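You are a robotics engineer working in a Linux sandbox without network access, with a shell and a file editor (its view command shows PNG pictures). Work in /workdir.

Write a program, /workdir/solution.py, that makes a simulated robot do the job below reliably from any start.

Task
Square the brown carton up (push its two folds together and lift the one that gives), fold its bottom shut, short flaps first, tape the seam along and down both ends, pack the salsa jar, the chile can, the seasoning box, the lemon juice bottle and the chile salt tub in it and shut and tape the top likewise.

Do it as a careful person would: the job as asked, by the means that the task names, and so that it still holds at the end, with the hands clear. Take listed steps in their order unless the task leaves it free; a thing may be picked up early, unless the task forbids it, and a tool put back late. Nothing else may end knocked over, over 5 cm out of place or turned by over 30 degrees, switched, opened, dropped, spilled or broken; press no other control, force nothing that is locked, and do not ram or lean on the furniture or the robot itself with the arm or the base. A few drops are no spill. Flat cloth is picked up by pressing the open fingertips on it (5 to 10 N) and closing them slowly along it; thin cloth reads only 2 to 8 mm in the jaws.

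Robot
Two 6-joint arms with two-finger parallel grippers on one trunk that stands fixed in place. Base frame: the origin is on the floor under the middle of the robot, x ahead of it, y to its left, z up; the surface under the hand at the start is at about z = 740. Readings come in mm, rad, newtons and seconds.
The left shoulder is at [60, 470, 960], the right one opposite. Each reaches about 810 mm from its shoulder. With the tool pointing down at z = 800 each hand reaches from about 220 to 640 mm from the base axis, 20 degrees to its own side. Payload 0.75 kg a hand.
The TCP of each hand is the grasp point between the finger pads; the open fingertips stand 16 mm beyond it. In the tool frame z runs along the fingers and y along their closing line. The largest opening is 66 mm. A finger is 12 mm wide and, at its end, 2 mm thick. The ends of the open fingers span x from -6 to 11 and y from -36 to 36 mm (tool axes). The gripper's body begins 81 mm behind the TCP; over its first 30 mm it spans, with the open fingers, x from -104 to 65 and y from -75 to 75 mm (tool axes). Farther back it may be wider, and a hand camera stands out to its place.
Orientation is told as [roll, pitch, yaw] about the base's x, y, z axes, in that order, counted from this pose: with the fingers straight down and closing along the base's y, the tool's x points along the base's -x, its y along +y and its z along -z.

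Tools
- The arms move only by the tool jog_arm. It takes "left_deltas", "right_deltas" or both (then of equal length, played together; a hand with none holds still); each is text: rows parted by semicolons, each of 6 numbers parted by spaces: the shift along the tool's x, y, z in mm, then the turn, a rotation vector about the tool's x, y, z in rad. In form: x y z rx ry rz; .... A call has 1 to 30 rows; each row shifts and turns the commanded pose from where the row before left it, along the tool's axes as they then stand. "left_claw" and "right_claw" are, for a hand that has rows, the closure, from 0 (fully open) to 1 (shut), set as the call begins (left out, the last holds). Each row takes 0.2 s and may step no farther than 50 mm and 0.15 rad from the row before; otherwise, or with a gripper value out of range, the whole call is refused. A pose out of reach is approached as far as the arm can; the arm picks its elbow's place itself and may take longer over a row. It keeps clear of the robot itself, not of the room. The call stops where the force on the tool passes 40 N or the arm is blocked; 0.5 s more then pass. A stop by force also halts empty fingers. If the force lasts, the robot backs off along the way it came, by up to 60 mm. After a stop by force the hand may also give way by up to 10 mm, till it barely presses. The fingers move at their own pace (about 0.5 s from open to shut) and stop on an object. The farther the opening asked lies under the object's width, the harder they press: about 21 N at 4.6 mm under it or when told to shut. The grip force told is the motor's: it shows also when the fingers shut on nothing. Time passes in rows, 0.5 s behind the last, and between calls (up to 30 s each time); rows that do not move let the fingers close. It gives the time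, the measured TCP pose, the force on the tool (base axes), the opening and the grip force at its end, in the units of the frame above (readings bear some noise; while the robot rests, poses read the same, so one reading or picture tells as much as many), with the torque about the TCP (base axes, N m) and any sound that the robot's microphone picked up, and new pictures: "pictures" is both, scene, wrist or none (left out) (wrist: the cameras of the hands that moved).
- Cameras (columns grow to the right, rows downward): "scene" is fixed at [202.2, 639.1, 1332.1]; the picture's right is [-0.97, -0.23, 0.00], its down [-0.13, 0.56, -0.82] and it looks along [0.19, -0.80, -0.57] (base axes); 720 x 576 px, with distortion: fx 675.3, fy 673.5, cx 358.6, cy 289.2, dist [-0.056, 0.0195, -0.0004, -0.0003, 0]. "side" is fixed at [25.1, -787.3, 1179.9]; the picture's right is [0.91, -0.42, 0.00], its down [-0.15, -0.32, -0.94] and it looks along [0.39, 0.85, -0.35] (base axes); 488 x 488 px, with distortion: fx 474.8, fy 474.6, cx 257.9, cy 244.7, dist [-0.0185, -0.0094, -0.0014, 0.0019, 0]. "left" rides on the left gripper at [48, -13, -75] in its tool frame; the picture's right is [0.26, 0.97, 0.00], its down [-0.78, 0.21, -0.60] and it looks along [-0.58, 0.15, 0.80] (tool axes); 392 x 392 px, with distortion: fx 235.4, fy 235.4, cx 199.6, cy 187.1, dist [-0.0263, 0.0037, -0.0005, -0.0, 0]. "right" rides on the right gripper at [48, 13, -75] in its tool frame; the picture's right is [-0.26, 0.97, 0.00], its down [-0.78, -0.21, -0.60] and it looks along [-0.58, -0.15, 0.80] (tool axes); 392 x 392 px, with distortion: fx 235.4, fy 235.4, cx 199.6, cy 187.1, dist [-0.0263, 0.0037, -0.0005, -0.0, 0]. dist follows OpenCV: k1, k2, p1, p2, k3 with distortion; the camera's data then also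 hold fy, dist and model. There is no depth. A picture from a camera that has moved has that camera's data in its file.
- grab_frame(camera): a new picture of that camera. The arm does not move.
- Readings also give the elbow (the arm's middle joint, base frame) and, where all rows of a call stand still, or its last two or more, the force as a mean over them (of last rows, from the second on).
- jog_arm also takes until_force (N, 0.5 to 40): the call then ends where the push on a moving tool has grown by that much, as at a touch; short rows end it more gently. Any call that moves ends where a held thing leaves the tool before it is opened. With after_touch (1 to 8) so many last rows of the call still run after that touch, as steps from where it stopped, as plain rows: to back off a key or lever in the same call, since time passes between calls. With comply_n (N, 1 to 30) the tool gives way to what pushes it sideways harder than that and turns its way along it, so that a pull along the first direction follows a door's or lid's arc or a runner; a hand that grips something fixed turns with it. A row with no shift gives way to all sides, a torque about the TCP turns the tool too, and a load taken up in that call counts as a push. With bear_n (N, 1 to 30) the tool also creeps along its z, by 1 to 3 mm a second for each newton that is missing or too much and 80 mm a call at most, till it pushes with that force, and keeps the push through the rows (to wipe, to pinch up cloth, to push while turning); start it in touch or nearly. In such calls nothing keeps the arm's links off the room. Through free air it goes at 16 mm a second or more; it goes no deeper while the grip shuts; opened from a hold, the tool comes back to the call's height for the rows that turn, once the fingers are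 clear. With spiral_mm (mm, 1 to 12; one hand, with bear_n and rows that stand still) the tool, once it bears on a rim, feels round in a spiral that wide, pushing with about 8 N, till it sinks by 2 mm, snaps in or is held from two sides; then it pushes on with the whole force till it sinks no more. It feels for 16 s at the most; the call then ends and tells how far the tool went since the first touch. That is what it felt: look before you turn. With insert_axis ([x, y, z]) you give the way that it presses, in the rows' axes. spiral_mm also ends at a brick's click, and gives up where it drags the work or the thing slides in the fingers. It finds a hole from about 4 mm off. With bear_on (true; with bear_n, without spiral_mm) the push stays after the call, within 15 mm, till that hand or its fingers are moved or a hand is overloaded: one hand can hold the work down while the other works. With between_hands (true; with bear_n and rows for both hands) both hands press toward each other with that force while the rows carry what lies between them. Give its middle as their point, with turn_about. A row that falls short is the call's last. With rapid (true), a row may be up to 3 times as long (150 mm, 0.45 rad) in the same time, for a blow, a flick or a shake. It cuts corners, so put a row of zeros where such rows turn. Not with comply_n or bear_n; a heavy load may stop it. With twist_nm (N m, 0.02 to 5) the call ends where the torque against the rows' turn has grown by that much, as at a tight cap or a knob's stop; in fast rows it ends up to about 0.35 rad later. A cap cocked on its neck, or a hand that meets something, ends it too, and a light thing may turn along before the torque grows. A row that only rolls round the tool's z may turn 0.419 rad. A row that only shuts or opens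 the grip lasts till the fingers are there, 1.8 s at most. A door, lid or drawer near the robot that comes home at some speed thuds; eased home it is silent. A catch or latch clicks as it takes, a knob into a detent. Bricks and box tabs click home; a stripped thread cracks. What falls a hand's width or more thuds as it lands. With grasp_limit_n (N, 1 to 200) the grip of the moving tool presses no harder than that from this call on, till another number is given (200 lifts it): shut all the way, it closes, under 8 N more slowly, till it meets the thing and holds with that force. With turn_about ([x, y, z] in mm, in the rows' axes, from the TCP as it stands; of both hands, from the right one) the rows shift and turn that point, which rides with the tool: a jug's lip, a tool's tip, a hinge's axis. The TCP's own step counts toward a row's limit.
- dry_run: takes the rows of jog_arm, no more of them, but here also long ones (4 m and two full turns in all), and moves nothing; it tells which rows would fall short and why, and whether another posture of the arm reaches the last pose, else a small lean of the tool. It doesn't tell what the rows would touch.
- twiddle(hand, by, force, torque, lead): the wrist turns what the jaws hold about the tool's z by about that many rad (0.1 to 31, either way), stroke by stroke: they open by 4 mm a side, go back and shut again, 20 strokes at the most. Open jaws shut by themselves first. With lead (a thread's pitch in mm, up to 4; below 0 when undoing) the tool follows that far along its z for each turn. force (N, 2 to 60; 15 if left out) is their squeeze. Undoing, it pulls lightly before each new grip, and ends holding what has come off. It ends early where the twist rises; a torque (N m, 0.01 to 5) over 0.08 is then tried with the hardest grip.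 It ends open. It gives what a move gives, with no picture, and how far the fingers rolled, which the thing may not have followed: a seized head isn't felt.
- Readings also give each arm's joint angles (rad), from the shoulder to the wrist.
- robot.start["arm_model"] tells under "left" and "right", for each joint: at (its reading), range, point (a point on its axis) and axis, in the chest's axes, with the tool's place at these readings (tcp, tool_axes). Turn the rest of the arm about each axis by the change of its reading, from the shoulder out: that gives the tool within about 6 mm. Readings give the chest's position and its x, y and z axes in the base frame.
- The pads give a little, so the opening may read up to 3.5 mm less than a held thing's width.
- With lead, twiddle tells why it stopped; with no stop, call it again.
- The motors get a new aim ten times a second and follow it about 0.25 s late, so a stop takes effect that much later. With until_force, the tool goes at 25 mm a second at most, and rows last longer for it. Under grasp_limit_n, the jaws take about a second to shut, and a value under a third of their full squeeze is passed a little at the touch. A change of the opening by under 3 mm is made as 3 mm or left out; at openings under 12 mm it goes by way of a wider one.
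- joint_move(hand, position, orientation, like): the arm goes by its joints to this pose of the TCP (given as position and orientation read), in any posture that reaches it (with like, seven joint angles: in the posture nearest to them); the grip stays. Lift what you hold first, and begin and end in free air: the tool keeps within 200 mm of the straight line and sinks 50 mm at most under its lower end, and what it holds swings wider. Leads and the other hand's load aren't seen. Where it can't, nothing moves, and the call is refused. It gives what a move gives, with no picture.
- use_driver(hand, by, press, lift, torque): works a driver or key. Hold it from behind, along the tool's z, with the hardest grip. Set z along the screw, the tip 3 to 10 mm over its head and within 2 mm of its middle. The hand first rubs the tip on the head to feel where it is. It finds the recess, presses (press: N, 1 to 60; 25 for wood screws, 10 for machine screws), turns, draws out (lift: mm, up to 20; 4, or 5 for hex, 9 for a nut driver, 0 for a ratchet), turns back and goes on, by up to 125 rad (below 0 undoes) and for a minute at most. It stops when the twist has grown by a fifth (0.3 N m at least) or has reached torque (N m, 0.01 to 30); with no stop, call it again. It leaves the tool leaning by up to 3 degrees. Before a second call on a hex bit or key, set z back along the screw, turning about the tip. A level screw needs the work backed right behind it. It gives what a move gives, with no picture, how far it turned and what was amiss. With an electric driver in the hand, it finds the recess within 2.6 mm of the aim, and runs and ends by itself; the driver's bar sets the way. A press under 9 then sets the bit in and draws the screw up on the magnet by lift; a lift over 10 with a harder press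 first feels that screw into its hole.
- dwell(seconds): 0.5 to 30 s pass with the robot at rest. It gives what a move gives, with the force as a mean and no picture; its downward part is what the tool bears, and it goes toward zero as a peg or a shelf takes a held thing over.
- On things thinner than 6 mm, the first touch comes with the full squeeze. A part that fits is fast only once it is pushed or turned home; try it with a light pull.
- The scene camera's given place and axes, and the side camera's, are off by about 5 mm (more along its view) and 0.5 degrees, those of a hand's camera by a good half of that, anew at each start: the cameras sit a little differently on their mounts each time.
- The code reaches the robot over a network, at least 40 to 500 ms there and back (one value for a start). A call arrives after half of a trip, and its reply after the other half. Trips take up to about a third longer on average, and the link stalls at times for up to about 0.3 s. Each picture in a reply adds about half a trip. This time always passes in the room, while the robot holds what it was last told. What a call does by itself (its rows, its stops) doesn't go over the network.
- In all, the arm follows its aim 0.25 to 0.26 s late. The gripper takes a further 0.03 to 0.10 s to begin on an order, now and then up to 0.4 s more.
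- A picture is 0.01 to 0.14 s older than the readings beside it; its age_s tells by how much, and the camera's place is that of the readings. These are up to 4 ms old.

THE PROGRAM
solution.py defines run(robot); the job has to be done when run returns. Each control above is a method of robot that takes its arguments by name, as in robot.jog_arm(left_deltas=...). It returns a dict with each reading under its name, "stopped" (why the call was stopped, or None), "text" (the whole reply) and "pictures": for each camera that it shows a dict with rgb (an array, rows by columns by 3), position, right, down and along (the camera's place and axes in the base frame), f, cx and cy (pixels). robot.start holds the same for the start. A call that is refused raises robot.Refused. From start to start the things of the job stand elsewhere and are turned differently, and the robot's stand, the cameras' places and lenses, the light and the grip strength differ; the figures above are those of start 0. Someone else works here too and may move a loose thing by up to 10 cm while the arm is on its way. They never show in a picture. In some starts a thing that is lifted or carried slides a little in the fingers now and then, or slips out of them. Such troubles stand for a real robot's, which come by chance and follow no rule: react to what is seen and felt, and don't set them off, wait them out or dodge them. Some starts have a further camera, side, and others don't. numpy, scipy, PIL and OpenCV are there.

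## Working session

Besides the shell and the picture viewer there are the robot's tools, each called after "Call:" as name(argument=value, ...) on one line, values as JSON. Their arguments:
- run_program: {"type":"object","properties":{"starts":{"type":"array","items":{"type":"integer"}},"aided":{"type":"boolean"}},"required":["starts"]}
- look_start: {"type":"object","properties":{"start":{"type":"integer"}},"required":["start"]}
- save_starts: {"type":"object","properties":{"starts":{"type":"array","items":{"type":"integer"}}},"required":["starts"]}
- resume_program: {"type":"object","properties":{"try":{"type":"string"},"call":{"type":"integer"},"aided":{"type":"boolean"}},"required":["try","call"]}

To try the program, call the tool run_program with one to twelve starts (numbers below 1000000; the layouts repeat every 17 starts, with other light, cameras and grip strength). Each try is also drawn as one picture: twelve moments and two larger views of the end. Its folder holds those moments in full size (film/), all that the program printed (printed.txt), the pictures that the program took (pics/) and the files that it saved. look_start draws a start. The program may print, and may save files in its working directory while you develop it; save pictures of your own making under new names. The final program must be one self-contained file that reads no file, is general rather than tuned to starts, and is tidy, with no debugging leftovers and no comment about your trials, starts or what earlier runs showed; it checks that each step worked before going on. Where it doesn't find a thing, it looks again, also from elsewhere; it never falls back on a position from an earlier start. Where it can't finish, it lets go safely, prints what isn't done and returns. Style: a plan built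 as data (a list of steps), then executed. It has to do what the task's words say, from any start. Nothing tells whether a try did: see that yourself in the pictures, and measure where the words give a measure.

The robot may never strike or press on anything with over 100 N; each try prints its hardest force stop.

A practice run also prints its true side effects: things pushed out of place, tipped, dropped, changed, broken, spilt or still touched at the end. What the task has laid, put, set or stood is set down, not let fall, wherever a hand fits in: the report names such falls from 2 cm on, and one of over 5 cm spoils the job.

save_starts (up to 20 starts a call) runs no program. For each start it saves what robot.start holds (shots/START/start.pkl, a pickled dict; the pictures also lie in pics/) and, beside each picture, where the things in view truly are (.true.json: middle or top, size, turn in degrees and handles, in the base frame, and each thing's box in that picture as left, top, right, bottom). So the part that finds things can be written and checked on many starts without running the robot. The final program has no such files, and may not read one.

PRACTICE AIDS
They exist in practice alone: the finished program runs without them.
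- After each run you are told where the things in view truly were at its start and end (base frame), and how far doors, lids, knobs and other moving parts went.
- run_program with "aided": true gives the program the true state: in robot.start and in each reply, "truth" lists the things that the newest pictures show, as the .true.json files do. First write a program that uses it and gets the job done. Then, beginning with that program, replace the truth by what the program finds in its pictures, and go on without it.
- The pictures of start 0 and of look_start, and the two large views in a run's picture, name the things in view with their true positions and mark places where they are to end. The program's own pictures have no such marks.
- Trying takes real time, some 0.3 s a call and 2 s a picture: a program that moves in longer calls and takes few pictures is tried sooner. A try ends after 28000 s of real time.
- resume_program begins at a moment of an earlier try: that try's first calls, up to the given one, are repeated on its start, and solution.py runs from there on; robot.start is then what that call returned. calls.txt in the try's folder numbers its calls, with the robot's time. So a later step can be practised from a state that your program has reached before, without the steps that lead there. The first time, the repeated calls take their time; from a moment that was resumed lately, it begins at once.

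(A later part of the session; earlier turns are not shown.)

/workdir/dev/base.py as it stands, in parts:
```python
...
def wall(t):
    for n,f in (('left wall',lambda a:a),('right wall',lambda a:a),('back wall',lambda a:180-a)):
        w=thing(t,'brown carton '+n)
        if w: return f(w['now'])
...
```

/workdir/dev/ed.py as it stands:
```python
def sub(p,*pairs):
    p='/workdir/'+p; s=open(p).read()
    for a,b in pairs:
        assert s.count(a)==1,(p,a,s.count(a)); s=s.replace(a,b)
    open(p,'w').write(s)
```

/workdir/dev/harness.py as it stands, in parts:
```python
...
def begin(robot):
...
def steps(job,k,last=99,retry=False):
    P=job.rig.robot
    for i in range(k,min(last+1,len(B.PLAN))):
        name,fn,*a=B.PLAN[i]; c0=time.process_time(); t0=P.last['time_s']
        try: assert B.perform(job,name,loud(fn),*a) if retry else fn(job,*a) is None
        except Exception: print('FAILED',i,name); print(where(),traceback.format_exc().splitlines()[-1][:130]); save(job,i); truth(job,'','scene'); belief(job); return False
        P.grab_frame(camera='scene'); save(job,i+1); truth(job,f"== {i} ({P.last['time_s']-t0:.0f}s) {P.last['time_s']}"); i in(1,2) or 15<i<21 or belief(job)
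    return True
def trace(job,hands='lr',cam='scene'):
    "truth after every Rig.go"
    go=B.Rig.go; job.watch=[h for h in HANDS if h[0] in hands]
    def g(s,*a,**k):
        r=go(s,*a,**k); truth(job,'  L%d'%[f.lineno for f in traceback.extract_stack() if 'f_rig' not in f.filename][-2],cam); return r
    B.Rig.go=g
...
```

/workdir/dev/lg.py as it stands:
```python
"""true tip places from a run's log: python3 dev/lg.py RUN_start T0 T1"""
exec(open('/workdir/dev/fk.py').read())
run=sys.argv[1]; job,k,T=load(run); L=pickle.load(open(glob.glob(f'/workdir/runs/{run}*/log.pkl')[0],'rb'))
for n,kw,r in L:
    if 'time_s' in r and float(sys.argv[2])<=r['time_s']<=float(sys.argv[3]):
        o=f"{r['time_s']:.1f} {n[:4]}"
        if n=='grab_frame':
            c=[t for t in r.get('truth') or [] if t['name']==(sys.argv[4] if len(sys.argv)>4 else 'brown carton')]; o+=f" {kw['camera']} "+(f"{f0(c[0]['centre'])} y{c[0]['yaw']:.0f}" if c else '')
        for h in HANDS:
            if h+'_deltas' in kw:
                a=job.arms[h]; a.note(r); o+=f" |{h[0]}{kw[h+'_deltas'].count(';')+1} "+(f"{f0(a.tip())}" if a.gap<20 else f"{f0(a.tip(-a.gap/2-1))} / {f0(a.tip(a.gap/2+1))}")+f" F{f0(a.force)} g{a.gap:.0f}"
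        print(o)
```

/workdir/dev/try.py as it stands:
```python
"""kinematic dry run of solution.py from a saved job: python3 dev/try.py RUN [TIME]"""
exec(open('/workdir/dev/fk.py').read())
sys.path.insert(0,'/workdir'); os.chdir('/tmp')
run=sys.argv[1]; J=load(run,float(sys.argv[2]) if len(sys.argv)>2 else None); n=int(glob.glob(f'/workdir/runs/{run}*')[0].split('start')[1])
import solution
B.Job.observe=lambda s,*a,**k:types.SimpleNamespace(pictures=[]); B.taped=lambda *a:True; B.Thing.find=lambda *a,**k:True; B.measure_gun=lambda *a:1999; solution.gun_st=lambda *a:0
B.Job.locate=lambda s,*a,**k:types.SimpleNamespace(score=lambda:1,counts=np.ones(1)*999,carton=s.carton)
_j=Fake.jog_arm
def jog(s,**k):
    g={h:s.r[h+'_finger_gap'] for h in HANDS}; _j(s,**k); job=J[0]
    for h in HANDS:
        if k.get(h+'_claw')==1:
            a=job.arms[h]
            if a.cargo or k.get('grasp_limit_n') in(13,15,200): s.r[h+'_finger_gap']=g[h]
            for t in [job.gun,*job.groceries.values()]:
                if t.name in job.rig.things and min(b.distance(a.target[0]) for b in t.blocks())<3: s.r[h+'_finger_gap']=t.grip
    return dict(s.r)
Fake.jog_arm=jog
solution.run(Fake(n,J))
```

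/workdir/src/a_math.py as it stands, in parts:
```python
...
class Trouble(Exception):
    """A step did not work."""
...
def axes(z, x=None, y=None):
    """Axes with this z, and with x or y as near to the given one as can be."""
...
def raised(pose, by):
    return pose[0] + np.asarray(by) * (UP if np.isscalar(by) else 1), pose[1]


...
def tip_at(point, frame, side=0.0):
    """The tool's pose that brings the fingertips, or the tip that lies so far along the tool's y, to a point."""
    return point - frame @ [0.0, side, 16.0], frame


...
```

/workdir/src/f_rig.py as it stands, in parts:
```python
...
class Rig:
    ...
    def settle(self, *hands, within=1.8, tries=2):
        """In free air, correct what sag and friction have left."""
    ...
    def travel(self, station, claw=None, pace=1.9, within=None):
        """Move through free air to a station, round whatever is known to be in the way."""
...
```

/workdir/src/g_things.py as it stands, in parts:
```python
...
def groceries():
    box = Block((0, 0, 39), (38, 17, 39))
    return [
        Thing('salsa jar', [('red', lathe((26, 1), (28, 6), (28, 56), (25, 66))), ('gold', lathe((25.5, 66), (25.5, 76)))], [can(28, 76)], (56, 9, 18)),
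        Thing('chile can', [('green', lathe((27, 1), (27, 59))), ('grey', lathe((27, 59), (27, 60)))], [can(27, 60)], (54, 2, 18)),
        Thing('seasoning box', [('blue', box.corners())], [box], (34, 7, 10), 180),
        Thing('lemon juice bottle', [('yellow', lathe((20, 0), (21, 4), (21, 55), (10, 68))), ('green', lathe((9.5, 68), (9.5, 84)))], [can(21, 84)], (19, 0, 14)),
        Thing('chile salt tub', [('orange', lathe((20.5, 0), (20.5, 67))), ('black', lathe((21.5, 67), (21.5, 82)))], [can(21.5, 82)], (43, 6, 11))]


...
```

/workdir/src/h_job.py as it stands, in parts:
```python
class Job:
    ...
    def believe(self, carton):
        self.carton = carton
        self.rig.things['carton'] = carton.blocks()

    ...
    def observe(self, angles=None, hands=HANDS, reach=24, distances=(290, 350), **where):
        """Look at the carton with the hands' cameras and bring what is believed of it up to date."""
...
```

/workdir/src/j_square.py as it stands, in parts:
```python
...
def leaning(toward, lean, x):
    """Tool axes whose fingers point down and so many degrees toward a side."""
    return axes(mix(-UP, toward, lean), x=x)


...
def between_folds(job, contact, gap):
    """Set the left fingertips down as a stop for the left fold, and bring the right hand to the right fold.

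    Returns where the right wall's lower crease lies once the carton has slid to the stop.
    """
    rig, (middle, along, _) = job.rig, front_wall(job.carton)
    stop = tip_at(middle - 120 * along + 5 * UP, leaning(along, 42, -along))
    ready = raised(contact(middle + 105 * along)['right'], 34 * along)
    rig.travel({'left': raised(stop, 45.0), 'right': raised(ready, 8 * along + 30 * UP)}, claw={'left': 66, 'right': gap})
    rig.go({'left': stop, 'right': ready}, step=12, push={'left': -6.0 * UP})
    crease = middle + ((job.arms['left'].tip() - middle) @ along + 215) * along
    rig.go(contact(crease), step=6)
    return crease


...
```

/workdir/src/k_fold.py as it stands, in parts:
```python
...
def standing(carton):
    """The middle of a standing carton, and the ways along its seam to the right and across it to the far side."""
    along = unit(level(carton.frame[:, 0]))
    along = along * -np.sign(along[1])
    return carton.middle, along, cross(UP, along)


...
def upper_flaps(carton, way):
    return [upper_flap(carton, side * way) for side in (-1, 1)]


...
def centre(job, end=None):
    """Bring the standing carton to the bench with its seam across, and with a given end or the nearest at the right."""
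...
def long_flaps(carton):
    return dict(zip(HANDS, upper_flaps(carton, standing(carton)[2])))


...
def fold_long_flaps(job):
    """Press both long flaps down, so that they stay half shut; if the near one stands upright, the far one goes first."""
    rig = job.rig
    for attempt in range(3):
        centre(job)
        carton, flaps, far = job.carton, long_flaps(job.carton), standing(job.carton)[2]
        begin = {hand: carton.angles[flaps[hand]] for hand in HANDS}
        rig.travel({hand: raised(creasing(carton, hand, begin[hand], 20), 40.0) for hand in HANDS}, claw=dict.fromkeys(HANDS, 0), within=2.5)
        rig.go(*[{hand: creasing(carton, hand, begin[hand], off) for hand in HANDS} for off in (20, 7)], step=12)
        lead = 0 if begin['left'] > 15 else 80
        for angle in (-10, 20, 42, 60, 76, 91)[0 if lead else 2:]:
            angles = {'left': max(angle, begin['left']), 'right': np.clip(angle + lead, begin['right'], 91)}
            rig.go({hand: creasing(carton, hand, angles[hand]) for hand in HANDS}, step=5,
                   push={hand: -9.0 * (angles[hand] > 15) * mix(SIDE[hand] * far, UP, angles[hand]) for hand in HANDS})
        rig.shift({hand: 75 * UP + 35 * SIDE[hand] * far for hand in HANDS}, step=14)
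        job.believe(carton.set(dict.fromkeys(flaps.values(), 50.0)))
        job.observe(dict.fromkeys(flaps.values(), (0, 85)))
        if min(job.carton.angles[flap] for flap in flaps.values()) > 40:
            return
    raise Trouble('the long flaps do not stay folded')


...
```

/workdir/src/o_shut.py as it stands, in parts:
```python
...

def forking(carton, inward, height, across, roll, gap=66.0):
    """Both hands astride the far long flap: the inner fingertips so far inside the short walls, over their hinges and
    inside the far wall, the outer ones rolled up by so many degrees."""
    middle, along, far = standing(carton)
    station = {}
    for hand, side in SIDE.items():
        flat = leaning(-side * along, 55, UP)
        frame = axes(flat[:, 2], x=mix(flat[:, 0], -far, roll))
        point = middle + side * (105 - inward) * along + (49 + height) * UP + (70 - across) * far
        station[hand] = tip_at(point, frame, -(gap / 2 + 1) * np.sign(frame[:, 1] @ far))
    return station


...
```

```bash
cd /workdir; grep -n "^==\|Trouble\|STOP\|fit t\|not taped\|gun " runs/116_start8/printed.txt | cut -c1-150 | head -50; grep -n "^==\|Trouble\|STOP\|fit t\|not taped\|gun " runs/116_start6/printed.txt | cut -c1-110 | head -14; timeout 100 python3 dev/lg.py 116_start8 925 965 | cut -c1-170
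```

```text
1:== 0 (47s) 47.3 t=47 C 331,-124,742 y-75 t0 a=2
3:== 1 (0s) 47.3 t=47 C 331,-124,742 y-75 t0 a=2
4:== 2 (85s) 132.7 t=133 C 331,-124,742 y-75 t0 a=2
5:== 3 (48s) 180.4 t=180 C 308,92,742 y-84 t0 a=2
7:== 4 (32s) 212.8 t=213 C 313,88,742 y-84 t0 a=16
9:== 5 (22s) 235.3 t=235 C 314,98,742 y-84 t0 a=41
11:  STOP 242.5 stopped in row 4 (left hand): the force on the tool passed its limit at 43 N (the readings are from after the stop); the commanded pos
15:Trouble in the step "square the carton up": the arm was stopped: stopped in row 4 (left hand): the force on the tool passed its limit at 43 N (the 
16:== 6 (56s) 291.6 t=292 C 317,120,742 y-84 t0 a=81
18:  fit t=314 0.49 n693 True
19:== 7 (23s) 314.3 t=314 C 237,-19,864 y-90 t90 a=76
21:== 8 (40s) 354.8 t=355 C 232,-4,864 y-85 t90 a=89 LB=86 RB=86
23:== 9 (22s) 377.2 t=377 C 230,-1,864 y-87 t90 a=89 BB=21 FB=21 LB=86 RB=86
25:== 10 (22s) 398.7 t=399 C 218,3,864 y-91 t90 a=88 BB=46 FB=46 LB=88 RB=88
27:== 11 (97s) 496.1 t=496 C 221,5,864 y-90 t90 a=88 BB=90 FB=90 LB=90 RB=90
29:  fit t=536 0.49 n435 True
30:== 12 (40s) 535.8 t=536 C 381,-2,864 y91 t90 a=88 BB=90 FB=90 LB=90 RB=90
32:== 13 (99s) 635.1 t=635 C 383,-1,864 y91 t90 a=88 BB=90 FB=90 LB=90 RB=90
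34:== 14 (31s) 666.5 t=666 C 238,0,795 y87 t90 a=88
36:== 15 (14s) 680.1 t=680 C 238,0,795 y86 t90 a=88 LT=-51 RT=-50
38:== 16 (39s) 719.0 t=719 C 238,0,795 y86 t90 a=88 LT=-51 RT=-50 jar 341,-50,785
39:== 17 (34s) 753.1 t=753 C 238,0,795 y86 t90 a=88 LT=-51 RT=-50 jar 341,-50,785 can 349,41,777
40:== 18 (40s) 793.4 t=793 C 238,0,795 y86 t90 a=88 LT=-51 RT=-50 jar 341,-50,785 can 349,41,777 box 285,0,783
41:== 19 (65s) 858.4 t=858 C 238,0,795 y86 t90 a=88 LT=-51 RT=-50 jar 341,-50,785 can 349,41,777 box 285,0,783 bottle 267,-55,789
42:== 20 (42s) 900.0 t=900 C 238,0,795 y86 t90 a=88 LT=-51 RT=-50 jar 341,-50,785 can 349,41,777 box 285,0,783 bottle 267,-55,789 tub 274,60,788
43:== 21 (17s) 917.0 t=917 C 238,1,795 y86 t90 a=88 LT=39 RT=37 jar 341,-49,785 can 350,42,777 box 285,1,783 bottle 267,-54,789 tub 274,61,788
45:== 22 (28s) 945.0 t=945 C 233,3,795 y87 t90 a=88 BT=26 LT=79 RT=88 jar 337,-46,785 can 344,44,777 box 280,3,783 bottle 262,-52,789 tub 268,62,788
47:  STOP 958.6 stopped in row 3 (left hand): the force on the tool passed its limit at 40 N (the readings are from after the stop); the commanded pos
51:Trouble in the step "fold the long top flaps": the arm was stopped: stopped in row 3 (left hand): the force on the tool passed its limit at 40 N (t
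52:  STOP 996.2 stopped in row 3 (left hand): the force on the tool passed its limit at 40 N (the readings are from after the stop); the commanded pos
56:Trouble in the step "fold the long top flaps": the arm was stopped: stopped in row 3 (left hand): the force on the tool passed its limit at 40 N (t
57:  STOP 1032.8 stopped in row 3 (left hand): the force on the tool passed its limit at 40 N (the readings are from after the stop); the commanded po
61:Trouble in the step "fold the long top flaps": the arm was stopped: stopped in row 3 (left hand): the force on the tool passed its limit at 40 N (t
62:  STOP 1069.2 stopped in row 5 (left hand): the force on the tool passed its limit at 40 N (the readings are from after the stop); the commanded po
66:Trouble in the step "fold the long top flaps": the arm was stopped: stopped in row 5 (left hand): the force on the tool passed its limit at 40 N (t
1:== 0 (46s) 45.9 t=46 C 315,25,742 y-90 t0 a=2
3:== 1 (0s) 45.9 t=46 C 315,25,742 y-90 t0 a=2
4:== 2 (102s) 148.0 t=148 C 315,25,742 y-90 t0 a=2
5:== 3 (16s) 164.4 t=164 C 313,91,742 y-86 t0 a=2
7:== 4 (30s) 194.8 t=195 C 318,87,742 y-86 t0 a=16
9:== 5 (22s) 216.4 t=216 C 319,95,742 y-86 t0 a=40
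11:== 6 (25s) 241.8 t=242 C 320,117,742 y-85 t0 a=80
13:== 7 (22s) 263.9 t=264 C 242,-20,864 y-90 t90 a=76
15:== 8 (39s) 303.1 t=303 C 239,-3,864 y-85 t90 a=88 LB=87 RB=86
17:== 9 (21s) 324.2 t=324 C 240,-3,864 y-86 t90 a=89 BB=22 FB=22 LB=86 RB=86
19:== 10 (19s) 343.2 t=343 C 230,1,864 y-90 t90 a=88 BB=45 FB=46 LB=88 RB=88
21:== 11 (96s) 439.7 t=440 C 233,25,864 y-84 t90 a=88 BB=90 FB=90 LB=90 RB=90
23:== 12 (34s) 473.2 t=473 C 385,-3,864 y91 t90 a=88 BB=90 FB=90 LB=90 RB=90
25:== 13 (98s) 571.5 t=572 C 388,-4,864 y91 t90 a=88 BB=90 FB=90 LB=90 RB=90
926.9 jog_ |l6 404,63,878 / 337,72,871 F-7,7,4 g66 |r6 327,-74,872 / 395,-74,880 F-6,-5,5 g66
928.4 jog_ |l3 402,56,855 / 336,68,845 F-0,2,8 g66 |r3 326,-71,846 / 393,-68,858 F-2,-4,8 g66
930.3 jog_ |l5 390,45,874 / 335,70,844 F7,-7,2 g66 |r5 327,-73,844 / 384,-54,877 F4,2,-1 g66
932.0 jog_ |l4 374,38,888 / 336,72,844 F8,-4,4 g66 |r4 327,-75,845 / 367,-46,890 F9,5,0 g66
933.5 jog_ |l1 363,40,885 / 337,71,843 F11,-10,1 g56 |r1 328,-74,845 / 356,-48,886 F8,6,-2 g54
935.3 jog_ |l1 355,45,879 / 337,70,844 F8,-7,4 g45 |r1 328,-74,847 / 348,-52,881 F4,3,2 g43
936.4 jog_ |l1 352,49,874 / 338,68,848 F8,-8,6 g34 |r1 329,-72,849 / 344,-54,877 F4,4,8 g34
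937.5 jog_ |l1 352,49,874 / 338,68,847 F9,-8,6 g34 |r1 328,-72,850 / 344,-54,877 F4,4,8 g34
938.7 jog_ |l2 357,40,887 / 334,71,845 F-8,7,5 g55 |r2 325,-75,846 / 352,-47,887 F-3,-5,1 g55
940.0 jog_ |l2 372,37,888 / 335,72,844 F-7,5,6 g65 |r2 325,-75,844 / 367,-46,889 F-7,-6,6 g66
942.9 jog_ |l10 374,70,964 / 317,94,937 F-0,-1,-7 g66 |r10 304,-95,942 / 364,-79,970 F-0,2,-7 g66
945.0 jog_ |l6 308,131,1041 / 307,185,1000 F0,-2,-7 g66 |r6 287,-173,1008 / 331,-134,1041 F2,2,-6 g66
949.5 jog_ |l5 217,13,944 F1,-1,4 g0 |r5 370,-11,950 F-8,-8,1 g0
950.5 jog_ |l1 219,15,943 F-1,-1,-6 g0 |r1 373,-11,948 F-9,-8,-0 g0
952.7 jog_ |l6 230,12,910 F-8,9,2 g0 |r6 365,-9,901 F11,10,-1 g0
955.4 jog_ |l9 227,10,911 F-6,8,3 g0 |r9 363,-17,888 F16,4,14 g0
957.3 jog_ |l5 230,9,911 F-25,26,12 g0 |r5 363,-16,884 F5,-11,35 g0
958.6 jog_ |l5 230,5,914 F4,-6,4 g0 |r5 364,-16,882 F1,0,-1 g0
961.8 jog_ |l9 237,31,1016 F-0,-2,-7 g0
964.5 jog_ |r9 359,-36,985 F1,2,-7 g0
```

View /workdir/runs/116_start6/film.png

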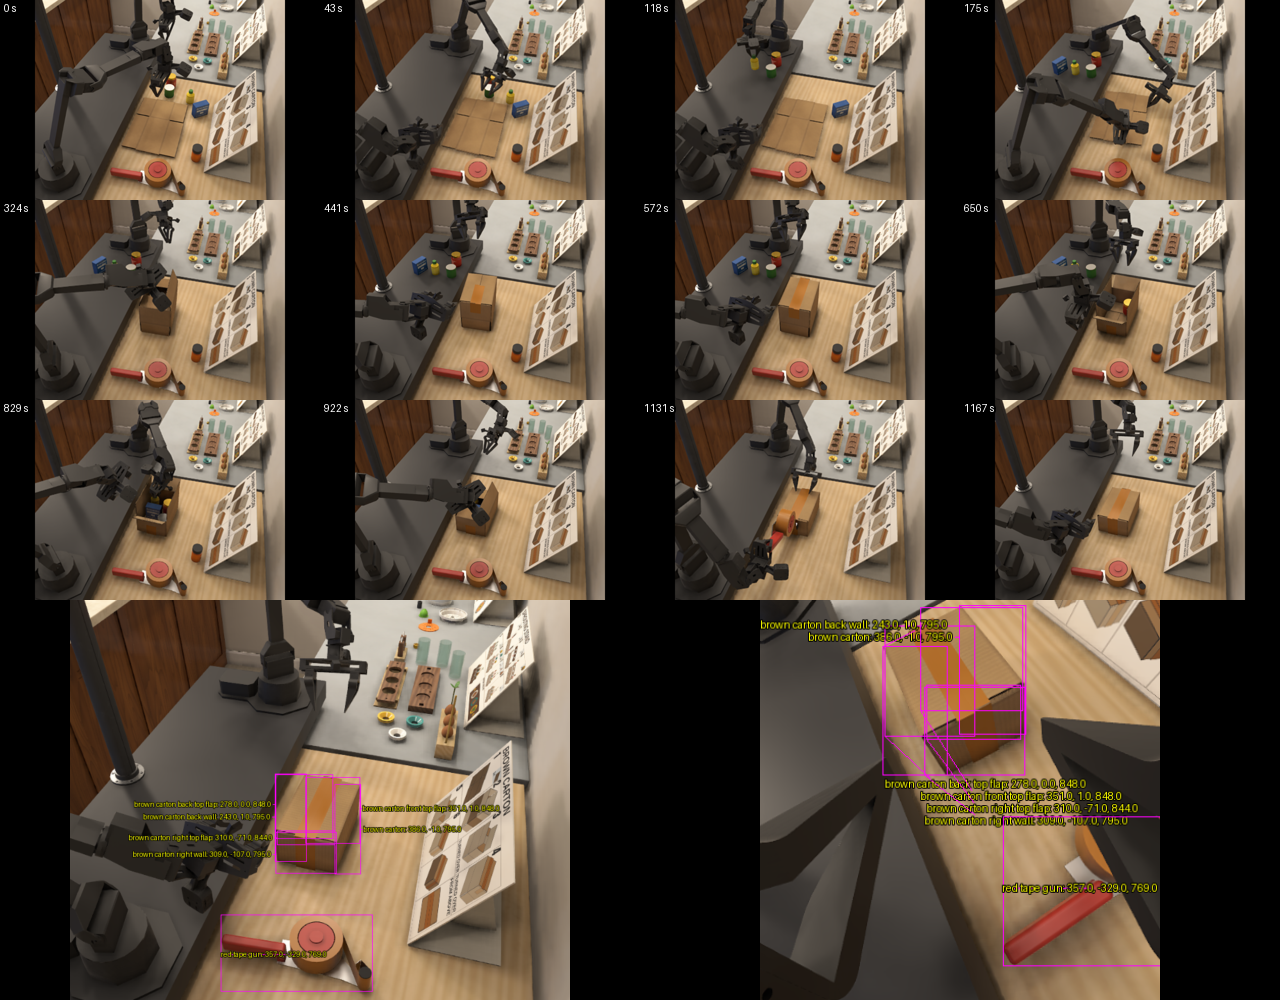

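```bash
cd /workdir && sed -n 11,14p runs/116_start8/printed.txt | cut -c1-200; timeout 100 python3 dev/lg.py 116_start8 232 246 | cut -c1-170;  timeout 100 python3 dev/lg.py 116_start8 212 222 | cut -c1-170; timeout 100 python3 dev/lg.py 116_start6 718 838 "lemon juice bottle" | grep -v "^[0-9.]* grab [a-z]* $" | cut -c1-120 | awk 'NR%1==0' | head -70; grep -n "^ *[0-9]* .*91[67]\.\|^ *[0-9]* .*91[0-9]\." runs/116_start8/calls.txt | cut -c1-80 | tail -8
```

```text
  STOP 242.5 stopped in row 4 (left hand): the force on the tool passed its limit at 43 N (the readings are from after the stop); the commanded pose is now the mea
  !! j_square:148, in square_up / j_square:115, in between_folds / f_rig:177, in go / f_rig:141, in play / 
  !! t=242 C 314,98,742 y-84 t0 a=41
   b 317,96,742 y-84 a=42 
232.4 jog_ |l2 269,222,797 / 336,229,797 F8,-3,-8 g66
235.3 jog_ |l10 322,234,1005 / 322,177,1041 F2,-1,-6 g66 |r10 318,-137,998 / 319,-83,1040 F0,2,-6 g66
240.3 jog_ |l10 273,217,787 / 340,225,787 F2,0,3 g66 |r10 338,-140,858 / 331,-79,887 F0,0,4 g66
242.5 jog_ |l4 271,215,747 / 338,221,747 F-1,1,-1 g66 |r4 340,-135,828 / 334,-74,857 F-2,-3,-0 g66
245.8 jog_ |l9 272,236,845 / 340,243,846 F-1,-1,-8 g66
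212.8 jog_ |l5 336,106,1020 / 398,123,996 F13,-13,4 g66 |r5 337,-158,965 / 295,-116,999 F1,1,-6 g66
217.9 jog_ |l11 274,202,792 / 341,209,793 F7,-4,-7 g66 |r11 344,-184,800 F1,-0,4 g0
219.6 jog_ |l4 271,204,746 / 339,211,746 F-11,11,24 g66 |r4 344,-178,769 F-5,-4,4 g0
718.5 jog_ |l5 297,66,1019 / 315,0,1023 F10,-18,6 g66
722.7 jog_ |l9 63,156,987 / -1,133,987 F-1,-12,2 g66
724.5 jog_ |l3 48,192,951 / -16,169,951 F0,-2,2 g66
725.6 jog_ |l1 47,190,946 / -17,167,946 F-0,-2,4 g66
726.6 jog_ |l1 49,193,946 / -15,170,946 F-1,-10,-2 g66
728.2 jog_ |l4 41,208,902 / -23,184,902 F0,-1,5 g66
731.8 jog_ |l3 22,201,901 / -3,192,901 F1,-3,4 g24
733.8 jog_ |l5 54,177,989 / -10,154,989 F-0,10,-3 g66
735.0 jog_ |r2 274,-365,1044 / 274,-297,1043 F0,0,-4 g66
737.6 jog_ |l9 59,317,1083 / 76,253,1099 F0,-4,6 g66
740.7 jog_ |r2 271,-362,1044 / 271,-294,1044 F6,5,2 g66
741.9 jog_ |l2 46,348,1096 / 73,289,1116 F-0,-2,2 g66
744.5 jog_ |l7 -64,329,1093 / -6,301,1114 F4,2,-7 g66
747.7 jog_ |l7 -41,205,975 / 11,249,975 F-1,0,4 g66
749.6 jog_ |l3 -20,179,948 / 33,223,948 F-1,-2,5 g66
751.2 jog_ |l4 -9,165,901 / 43,209,901 F-1,-2,6 g66
754.8 jog_ |l3 8,179,900 / 28,196,900 F-1,-1,4 g24
756.8 jog_ |l5 -31,189,989 / 21,233,988 F-0,-0,-7 g66
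758.0 jog_ |r2 270,-363,1045 / 270,-295,1045 F8,6,5 g66
759.7 jog_ |l4 -70,270,1093 / -11,303,1088 F0,1,-7 g66
763.0 jog_ |r2 270,-364,1045 / 270,-296,1045 F8,5,4 g66
765.5 jog_ |l8 27,329,1104 / 91,305,1100 F-0,-5,6 g66
768.5 jog_ |l9 -150,198,1090 / -96,235,1110 F6,8,-8 g66
772.1 jog_ |l9 -10,139,978 / -43,198,979 F-4,-10,2 g66
774.0 jog_ |l3 21,157,949 / -14,215,949 F1,-2,4 g66
775.0 jog_ |l1 19,159,945 / -15,218,945 F-1,0,1 g66
776.0 jog_ |l1 17,153,949 / -17,212,948 F0,2,-3 g66
777.6 jog_ |l4 36,167,901 / 2,226,901 F-1,-2,5 g66
780.9 jog_ |l3 28,184,898 / 13,210,898 F-0,-2,3 g28
782.8 jog_ |l5 8,149,984 / -27,208,984 F2,1,-6 g66
784.1 jog_ |r2 268,-365,1044 / 268,-297,1044 F1,1,-1 g66
786.7 jog_ |l9 -69,269,1089 / -10,303,1085 F-3,-6,4 g66
790.0 jog_ |r2 270,-365,1044 / 270,-297,1044 F5,3,3 g66
792.4 jog_ |l8 27,329,1106 / 90,305,1103 F0,-4,5 g66
795.5 jog_ |l9 -152,197,1090 / -98,234,1110 F7,9,-9 g66
799.1 jog_ |l9 -8,141,980 / -42,200,981 F-3,-9,3 g66
801.0 jog_ |l3 23,157,947 / -12,216,947 F-0,-2,3 g66
802.0 jog_ |l1 20,156,948 / -14,215,948 F3,8,-3 g66
803.0 jog_ |l1 20,159,945 / -14,218,945 F-2,-4,2 g66
804.6 jog_ |l4 35,165,904 / 1,224,903 F-2,-2,6 g66
808.4 jog_ |l3 24,184,902 / 13,204,902 F-1,-3,4 g21
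809.8 jog_ |l3 24,183,931 / 12,204,931 F-1,-0,-7 g21
811.8 jog_ |r6 193,-180,1035 / 222,-135,1077 F6,7,4 g66
818.7 jog_ |l30 162,94,1000 / 182,84,995 F-5,14,-6 g21
822.9 jog_ |l17 294,109,976 / 289,87,976 F8,-11,2 g21
824.1 jog_ |r2 195,-180,1032 / 223,-135,1075 F-2,-5,-2 g66
826.5 jog_ |l5 271,71,916 / 265,49,916 F-1,2,1 g21
827.5 jog_ |l1 273,72,917 / 268,49,917 F-8,12,-4 g21
829.1 jog_ |l4 270,71,830 / 264,49,830 F2,-2,3 g21
830.5 jog_ |l3 269,72,818 / 263,50,818 F4,-4,10 g21
832.0 jog_ |l1 268,75,815 / 261,46,815 F-1,0,4 g27
833.8 jog_ |l5 274,75,914 / 267,47,913 F-1,1,-5 g27
835.8 jog_ |r6 276,-363,1045 / 276,-295,1044 F-5,-4,-6 g66
837.6 jog_ |l5 286,126,1024 / 304,60,1028 F8,-11,2 g66
475:475 913.4 s jog_arm
476:476 915.3 s jog_arm
477:477 917.0 s jog_arm
478:478 917.3 s grab_frame
479:479 917.9 s grab_frame
480:480 919.3 s grab_frame
```

```bash
cd /workdir && cat > /tmp/e.py <<'E'
exec(open('/workdir/dev/ed.py').read())
sub('src/g_things.py',("(19, 0, 14)","(19, -3.5, 14)"))
sub('src/j_square.py',("middle - 120 * along + 5 * UP, leaning(along, 42","middle - 120 * along + 6 * UP, leaning(along, 42"),
("""    rig.go({'left': stop, 'right': ready}, step=12, push={'left': -6.0 * UP})
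""","""    rig.go({'left': raised(stop, 9.0), 'right': ready}, step=12)
    rig.settle('left', within=2.5)
    rig.go({'left': stop}, step=3, push={'left': -5.0 * UP})
"""))
s=open('/workdir/src/o_shut.py').read(); a=s.index('def forking')
s=s[:a]+'''def forking(carton, inward, height, across, roll, gap=66.0, finger=-1):
    """Both hands astride the far long flap, the outer finger rolled up by so many degrees over the inner one.

    The inner (-1) or outer (1) fingertips lie so far inside the short walls, over their hinges and inside the far wall.
    """
    middle, along, far = standing(carton)
    station = {}
    for hand, side in SIDE.items():
        flat = leaning(-side * along, 55, UP)
        frame = axes(flat[:, 2], x=mix(flat[:, 0], -far, roll))
        point = middle + side * (105 - inward) * along + (49 + height) * UP + (70 - across) * far
        station[hand] = tip_at(point, frame, finger * (gap / 2 + 1) * np.sign(frame[:, 1] @ far))
    return station


def fork_far_flap(job):
    """Hold each short flap down with one finger while the other finger folds the far long flap over it."""
    rig = job.rig
    for attempt in range(3):
        centre(job)
        carton, flaps = job.carton, long_flaps(job.carton)
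        shorts, far = upper_flaps(carton, standing(carton)[1]), standing(carton)[2]
        rig.travel(forking(carton, 5, 82, 51, 8), claw=dict.fromkeys(HANDS, 66), within=2.5)
        rig.go(forking(carton, 20, 42, 51, 8), forking(carton, 30, 22, 51, 8), step=12)
        for roll, gap in ((12, 66), (38, 66), (58, 66), (63, 55), (66, 45), (67, 35)):
            rig.go(forking(carton, 34, 1, 52, roll, gap), step=7, claw=dict.fromkeys(HANDS, gap), push=dict.fromkeys(HANDS, -7.0 * UP))
        for angle, roll, gap in ((58, 48, 45), (61, 30, 55), (70, 12, 55), (81, 8, 55), (90, 5, 55), (90, 5, 55)):
            rig.go(forking(carton, 50, 7 + 47 * np.cos(rad(angle)), 47 * np.sin(rad(angle)), roll, gap, 1), step=7,
                   claw=dict.fromkeys(HANDS, gap), push=dict.fromkeys(HANDS, -6.0 * mix(far, UP, angle)))
        rig.go(forking(carton, 45, 48, 30, 5, 55, 1), forking(carton, 20, 105, 20, 5, 55, 1), step=12)
        job.believe(carton.set({**dict.fromkeys(shorts, 86.0), flaps['right']: 44.0}))
        job.observe({**dict.fromkeys(shorts, (30, 92)), **dict.fromkeys(flaps.values(), (-12, 70))})
        if job.carton.angles[flaps['right']] > 33:
            return
    raise Trouble('the far top flap could not be folded over the short ones')
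'''
open('/workdir/src/o_shut.py','w').write(s)
sub('src/k_fold.py',("lead = 0 if begin['left'] > 15 else 80","lead = 0 if begin['left'] > 15 else 101"),("for angle in (-10, 20, 42, 60, 76, 91)[0 if lead else 2:]:","for angle in (-30, -10, 20, 42, 60, 76, 91)[0 if lead else 3:]:"))
E
python3 /tmp/e.py; cat dev/reach.py | head -30; cat > solution.py <<'E'
import sys; sys.path.insert(0,'/workdir/dev')
from harness import *
def run(robot):
    job,k=begin(robot); trace(job)
    steps(job,k,23)
E
timeout 200 python3 dev/reach.py 116_start8 917 x "(22,)" 2>&1 | tail -12 | cut -c1-200
```

```text
"""every step from the corners of centre()'s tolerance: python3 dev/reach.py RUN TIME PART"""
src=open('/workdir/dev/try.py').read(); exec(src[:src.index('solution.run')].replace('import solution','solution=types.SimpleNamespace()'))
import itertools
job,k,_=J; J=list(J); job.believe(job.carton.set({'walls':89.0})); part=int(sys.argv[3])
for t in B.groceries(): g=job.groceries[t.name]; g.squeeze=t.squeeze
for i in range(k,max(eval(sys.argv[4]))+1):
    name,fn,*a=B.PLAN[i]; job.rig.robot=None; blob=pickle.dumps(job); o=''
    corners=[c for c in itertools.product((-21,21),(-49,49),(-7.9,7.9)) if (c[0]>0)==part] if i in eval(sys.argv[4]) else []
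    for dx,dy,dw in corners+[(0,0,0)]:
        job=J[0]=pickle.loads(blob); job.rig.robot=Proxy(Fake(n,J)); c=job.carton
        job.believe(c.changed({'x':312+dx-c.middle[0],'y':dy-c.middle[1],'yaw':wrap(-90+dw-bearing(c.frame[:,0]),180)}))
        try: fn(job,*a)
        except Exception as e: o+=f"\n    {dx},{dy},{dw} {where()[-110:]} {e}"
    print(i,name,o,flush=True)
Traceback (most recent call last):
  File "/workdir/dev/reach.py", line 4, in <module>
    job,k,_=J; J=list(J); job.believe(job.carton.set({'walls':89.0})); part=int(sys.argv[3])
                                                                            ~~~^^^^^^^^^^^^^
ValueError: invalid literal for int() with base 10: 'x'
```

```bash
cd /workdir && (timeout 200 python3 dev/reach.py 116_start8 917 0 "(22,)" & timeout 200 python3 dev/reach.py 116_start8 917 1 "(22,)"; wait) 2>&1 | tail -12 | cut -c1-200
```

```text
22 fold the far top flap over them 
22 fold the far top flap over them 
```

Call:
run_program(starts=[])

```text
refused: 1 to 12 whole numbers below 1000000
```

Call:
resume_program(try="110_start5", call=487, aided=true)

```text
start 5: the program ran to its end; ended at 842 s after 60 calls; force stops 0; side effects: none; picture: runs/117_start5/film.png
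truly, at the start (base frame, mm): brown carton middle [305.0, -73.0, 742.0], turned -90.0 degrees; salsa jar middle [340.0, 204.0, 778.0], turned 38.0 degrees; brown carton inside top [258.0, -73.0, 813.0], turned -90.0 degrees; chile can middle [457.0, 158.0, 770.0], turned -110.0 degrees; seasoning box middle [502.0, -45.0, 779.0], turned 95.0 degrees; lemon juice bottle middle [493.0, -131.0, 782.0], turned -16.0 degrees; chile salt tub middle [487.0, -211.0, 781.0], turned -97.0 degrees; brown carton back top flap middle [394.0, -213.0, 751.0], turned to 0.0 degrees (shut 90.0, open 0.0); brown carton back wall middle [305.0, -212.0, 751.0], turned to 178.0 degrees (shut 90.0, open 0.0); brown carton front top flap middle [394.0, -73.0, 742.0], turned to 0.0 degrees (shut 90.0, open 0.0); brown carton left top flap middle [390.0, -38.0, 748.0], turned to 0.0 degrees (shut 90.0, open 0.0); brown carton left wall middle [305.0, -37.0, 748.0], turned to 2.0 degrees (shut 90.0, open 0.0); brown carton back bottom flap middle [216.0, -212.0, 751.0], turned to 0.0 degrees (shut 90.0, open 0.0); red tape gun middle [356.0, -383.0, 769.0], turned 5.0 degrees; brown carton front bottom flap middle [216.0, -72.0, 742.0], turned to 0.0 degrees (shut 90.0, open 0.0); brown carton left bottom flap middle [220.0, -37.0, 748.0], turned to 0.0 degrees (shut 90.0, open 0.0)
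truly, at the end (base frame, mm): brown carton middle [235.0, 3.0, 795.0], turned 86.0 degrees; salsa jar middle [352.0, 43.0, 785.0], turned 126.0 degrees; chile can middle [342.0, -50.0, 777.0], turned 96.0 degrees; seasoning box middle [285.0, -2.0, 783.0], turned 177.0 degrees; chile salt tub middle [262.0, -53.0, 788.0], turned -11.0 degrees; brown carton front top flap middle [259.0, 1.0, 874.0], turned to 42.5 degrees (shut 90.0, open 0.0); brown carton right top flap middle [312.0, 70.0, 846.0], turned to 87.3 degrees (shut 90.0, open 0.0); brown carton left top flap middle [302.0, -72.0, 846.0], turned to 86.5 degrees (shut 90.0, open 0.0); brown carton back top flap middle [351.0, -3.0, 870.0], turned to 51.6 degrees (shut 90.0, open 0.0); brown carton right wall middle [314.0, 106.0, 795.0], turned to 89.3 degrees (shut 90.0, open 0.0); brown carton left wall middle [301.0, -108.0, 795.0], turned to 89.3 degrees (shut 90.0, open 0.0); brown carton back wall middle [379.0, -5.0, 795.0], turned to 90.7 degrees (shut 90.0, open 0.0); brown carton right bottom flap middle [312.0, 70.0, 745.0], turned to 89.7 degrees (shut 90.0, open 0.0); brown carton back bottom flap middle [343.0, -3.0, 742.0], turned to 90.1 degrees (shut 90.0, open 0.0); red tape gun middle [354.0, -381.0, 769.0], turned 6.0 degrees
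truly, parts that move: brown carton back top flap turns from 90 (shut) to 0 (open) degrees: 0 at the start, 0 to 90.4 on the way, 51.6 at the end; brown carton back wall turns from 90 (shut) to 0 (open) degrees: 178 at the start, 90.6 to 178 on the way, 90.7 at the end; brown carton front top flap turns from 90 (shut) to 0 (open) degrees: 0 at the start, 0 to 88.4 on the way, 42.5 at the end; brown carton left top flap turns from 90 (shut) to 0 (open) degrees: 0 at the start, 0 to 97.5 on the way, 86.5 at the end; brown carton left wall turns from 90 (shut) to 0 (open) degrees: 2 at the start, 2 to 89.4 on the way, 89.3 at the end; brown carton back bottom flap turns from 90 (shut) to 0 (open) degrees: 0 at the start, 0 to 90.2 on the way, 90.1 at the end; brown carton front bottom flap turns from 90 (shut) to 0 (open) degrees: 0 at the start, 0 to 90.1 on the way, 90.1 at the end; brown carton left bottom flap turns from 90 (shut) to 0 (open) degrees: 0 at the start, 0 to 89.9 on the way, 89.7 at the end
BT=45 LT=86 RT=87 jar 351,43,785 can 341,-51,777 box 284,-3,783 bottle 274,58,789 tub 262,-54,788 |l tip 336,80,944 d-1,2,5 F3,-3,-6 g54 |r tip 329,-88,954 d-0,-3,-5 F1,2,-7 g55
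== 22 (31s) 817.4 t=817 C 234,1,795 y87 t90 a=89 BT=45 LT=86 RT=87 jar 351,43,785 can 341,-51,777 box 284,-3,783 bottle 274,58,789 tub 262,-54,788
   b 230,-2,797 y87 a=88 BT=45 LT=86 RT=85
  L237 t=824 C 234,1,795 y87 t90 a=89 BT=45 FT=4 LT=86 RT=87 jar 351,43,785 can 341,-51,777 box 284,-3,783 bottle 274,58,789 tub 262,-54,788 |l tip 221,8,906 d4,1,-1 F-7,9,2 g0 |r tip 339,-15,896 d-0,3,-2 F2,0,4 g0
  L241 t=826 C 234,1,795 y87 t90 a=89 BT=78 FT=4 LT=89 RT=89 jar 351,43,785 can 341,-51,777 box 284,-3,783 bottle 274,58,789 tub 262,-54,788 |l tip 222,8,906 d3,1,-1 F-6,8,1 g0 |r tip 322,-18,865 d1,6,9 F4,1,7 g0
  L241 t=828 C 234,1,795 y87 t90 a=89 BT=90 FT=4 LT=90 RT=90 jar 351,43,785 can 341,-51,777 box 284,-3,783 bottle 275,58,789 tub 262,-54,788 |l tip 222,8,906 d3,1,-1 F-5,6,1 g0 |r tip 320,-19,852 d-2,7,4 F-1,-7,14 g0
  L241 t=830 C 235,2,795 y87 t90 a=89 BT=90 FT=20 LT=90 RT=90 jar 352,43,785 can 342,-50,777 box 285,-2,783 bottle 276,59,789 tub 262,-53,788 |l tip 243,8,903 d0,0,1 F-11,6,1 g0 |r tip 321,-18,852 d-3,6,4 F1,-3,12 g0
  L241 t=832 C 235,3,795 y86 t90 a=89 BT=90 FT=37 LT=90 RT=90 jar 352,43,785 can 342,-50,777 box 285,-2,783 bottle 276,59,789 tub 262,-53,788 |l tip 260,7,893 d2,-0,3 F-10,7,4 g0 |r tip 321,-18,852 d-3,6,4 F0,-2,12 g0
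  L241 t=833 C 235,3,795 y86 t90 a=89 BT=90 FT=56 LT=90 RT=90 jar 352,43,785 can 342,-50,777 box 285,-2,783 bottle 276,59,789 tub 262,-53,788 |l tip 272,7,879 d3,-1,4 F-8,4,5 g0 |r tip 321,-18,852 d-3,6,4 F0,-3,12 g0
  L241 t=835 C 235,3,795 y86 t90 a=89 BT=90 FT=72 LT=90 RT=90 jar 352,43,785 can 342,-50,777 box 285,-2,783 bottle 276,59,789 tub 262,-53,788 |l tip 279,7,866 d4,-0,4 F-6,6,6 g0 |r tip 320,-17,852 d-3,6,4 F1,-3,12 g0
  L241 t=836 C 235,3,795 y86 t90 a=89 BT=90 FT=88 LT=90 RT=90 jar 352,43,785 can 342,-50,777 box 285,-2,783 bottle 276,59,789 tub 262,-53,788 |l tip 282,6,851 d3,-0,5 F-2,0,8 g0 |r tip 320,-17,852 d-3,6,4 F0,-4,14 g0
  L243 t=838 C 235,3,795 y86 t90 a=89 BT=52 FT=42 LT=86 RT=87 jar 352,43,785 can 342,-50,777 box 285,-2,783 bottle 276,59,789 tub 262,-53,788 |l tip 251,8,927 d-1,-1,4 F1,-2,-6 g0 |r tip 352,-15,932 d1,2,-1 F2,2,-7 g0
== 23 (23s) 840.4 t=840 C 235,3,795 y86 t90 a=89 BT=52 FT=42 LT=86 RT=87 jar 352,43,785 can 342,-50,777 box 285,-2,783 tub 262,-53,788
   b 229,0,797 y86 a=88 BT=51 FT=44 LT=86 RT=85
```

```bash
cd /workdir && head -13 runs/117_start5/printed.txt | sed 's/jar.*tub [0-9,-]*//' | cut -c1-190
```

```text
state 110_start5/job_00786.6.npy 0.0
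  L41 t=793 C 247,-1,795 y88 t90 a=89 LT=58 RT=54  |l tip 367,66,874 d-1,1,-2 F-5,6,5 g66 |r tip 364,-75,875 d-3,-2,-3 F-4,-6,4 g66
  L43 t=795 C 247,-1,795 y88 t90 a=89 LT=97 RT=91  |l tip 366,60,850 d-2,1,3 F-1,1,8 g66 |r tip 363,-71,851 d-4,-2,2 F-2,-1,7 g66
  L43 t=797 C 247,-1,795 y88 t90 a=89 BT=9 LT=98 RT=98  |l tip 362,54,857 d-4,-1,7 F4,-2,2 g66 |r tip 359,-65,862 d-6,1,2 F5,1,-2 g66
  L43 t=798 C 246,-1,795 y88 t90 a=89 BT=26 LT=97 RT=97  |l tip 355,52,865 d-7,-2,6 F8,-5,0 g66 |r tip 351,-63,868 d-6,4,2 F9,4,-1 g66
  L43 t=800 C 243,-1,795 y88 t90 a=89 BT=37 LT=95 RT=96  |l tip 350,53,863 d-6,-1,5 F8,-7,0 g55 |r tip 346,-63,867 d-7,2,0 F10,6,-0 g55
  L43 t=802 C 243,-1,795 y88 t90 a=89 BT=48 LT=92 RT=93  |l tip 346,55,862 d-6,-1,3 F7,-6,1 g45 |r tip 342,-65,865 d-5,1,-0 F7,5,2 g44
  L43 t=803 C 243,-1,795 y88 t90 a=89 BT=55 LT=89 RT=89  |l tip 344,56,861 d-6,1,0 F6,-5,4 g35 |r tip 339,-65,863 d-6,-0,-2 F4,5,9 g34
  L45 t=806 C 236,1,795 y87 t90 a=89 BT=51 LT=89 RT=89  |l tip 331,61,860 d-4,-0,3 F8,-4,-1 g44 |r tip 324,-69,864 d-2,-1,-1 F8,5,-2 g44
  L45 t=807 C 234,1,795 y87 t90 a=89 BT=55 LT=87 RT=88  |l tip 320,58,860 d-3,1,4 F9,-7,-2 g55 |r tip 312,-65,864 d0,-2,-0 F11,7,-3 g56
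  L45 t=809 C 234,1,795 y87 t90 a=89 BT=69 LT=88 RT=88  |l tip 312,54,859 d-2,1,5 F8,-5,-3 g55 |r tip 304,-61,863 d2,-1,1 F6,4,-3 g56
  L45 t=810 C 234,1,795 y87 t90 a=89 BT=84 LT=89 RT=89  |l tip 307,53,851 d1,1,6 F2,0,5 g55 |r tip 302,-60,854 d1,-1,3 F-0,-1,9 g56
  L45 t=811 C 234,1,795 y87 t90 a=89 BT=90 LT=91 RT=91  |l tip 309,52,848 d-1,1,3 F-1,2,8 g54 |r tip 303,-58,851 d0,-2,0 F0,-1,11 g55
```

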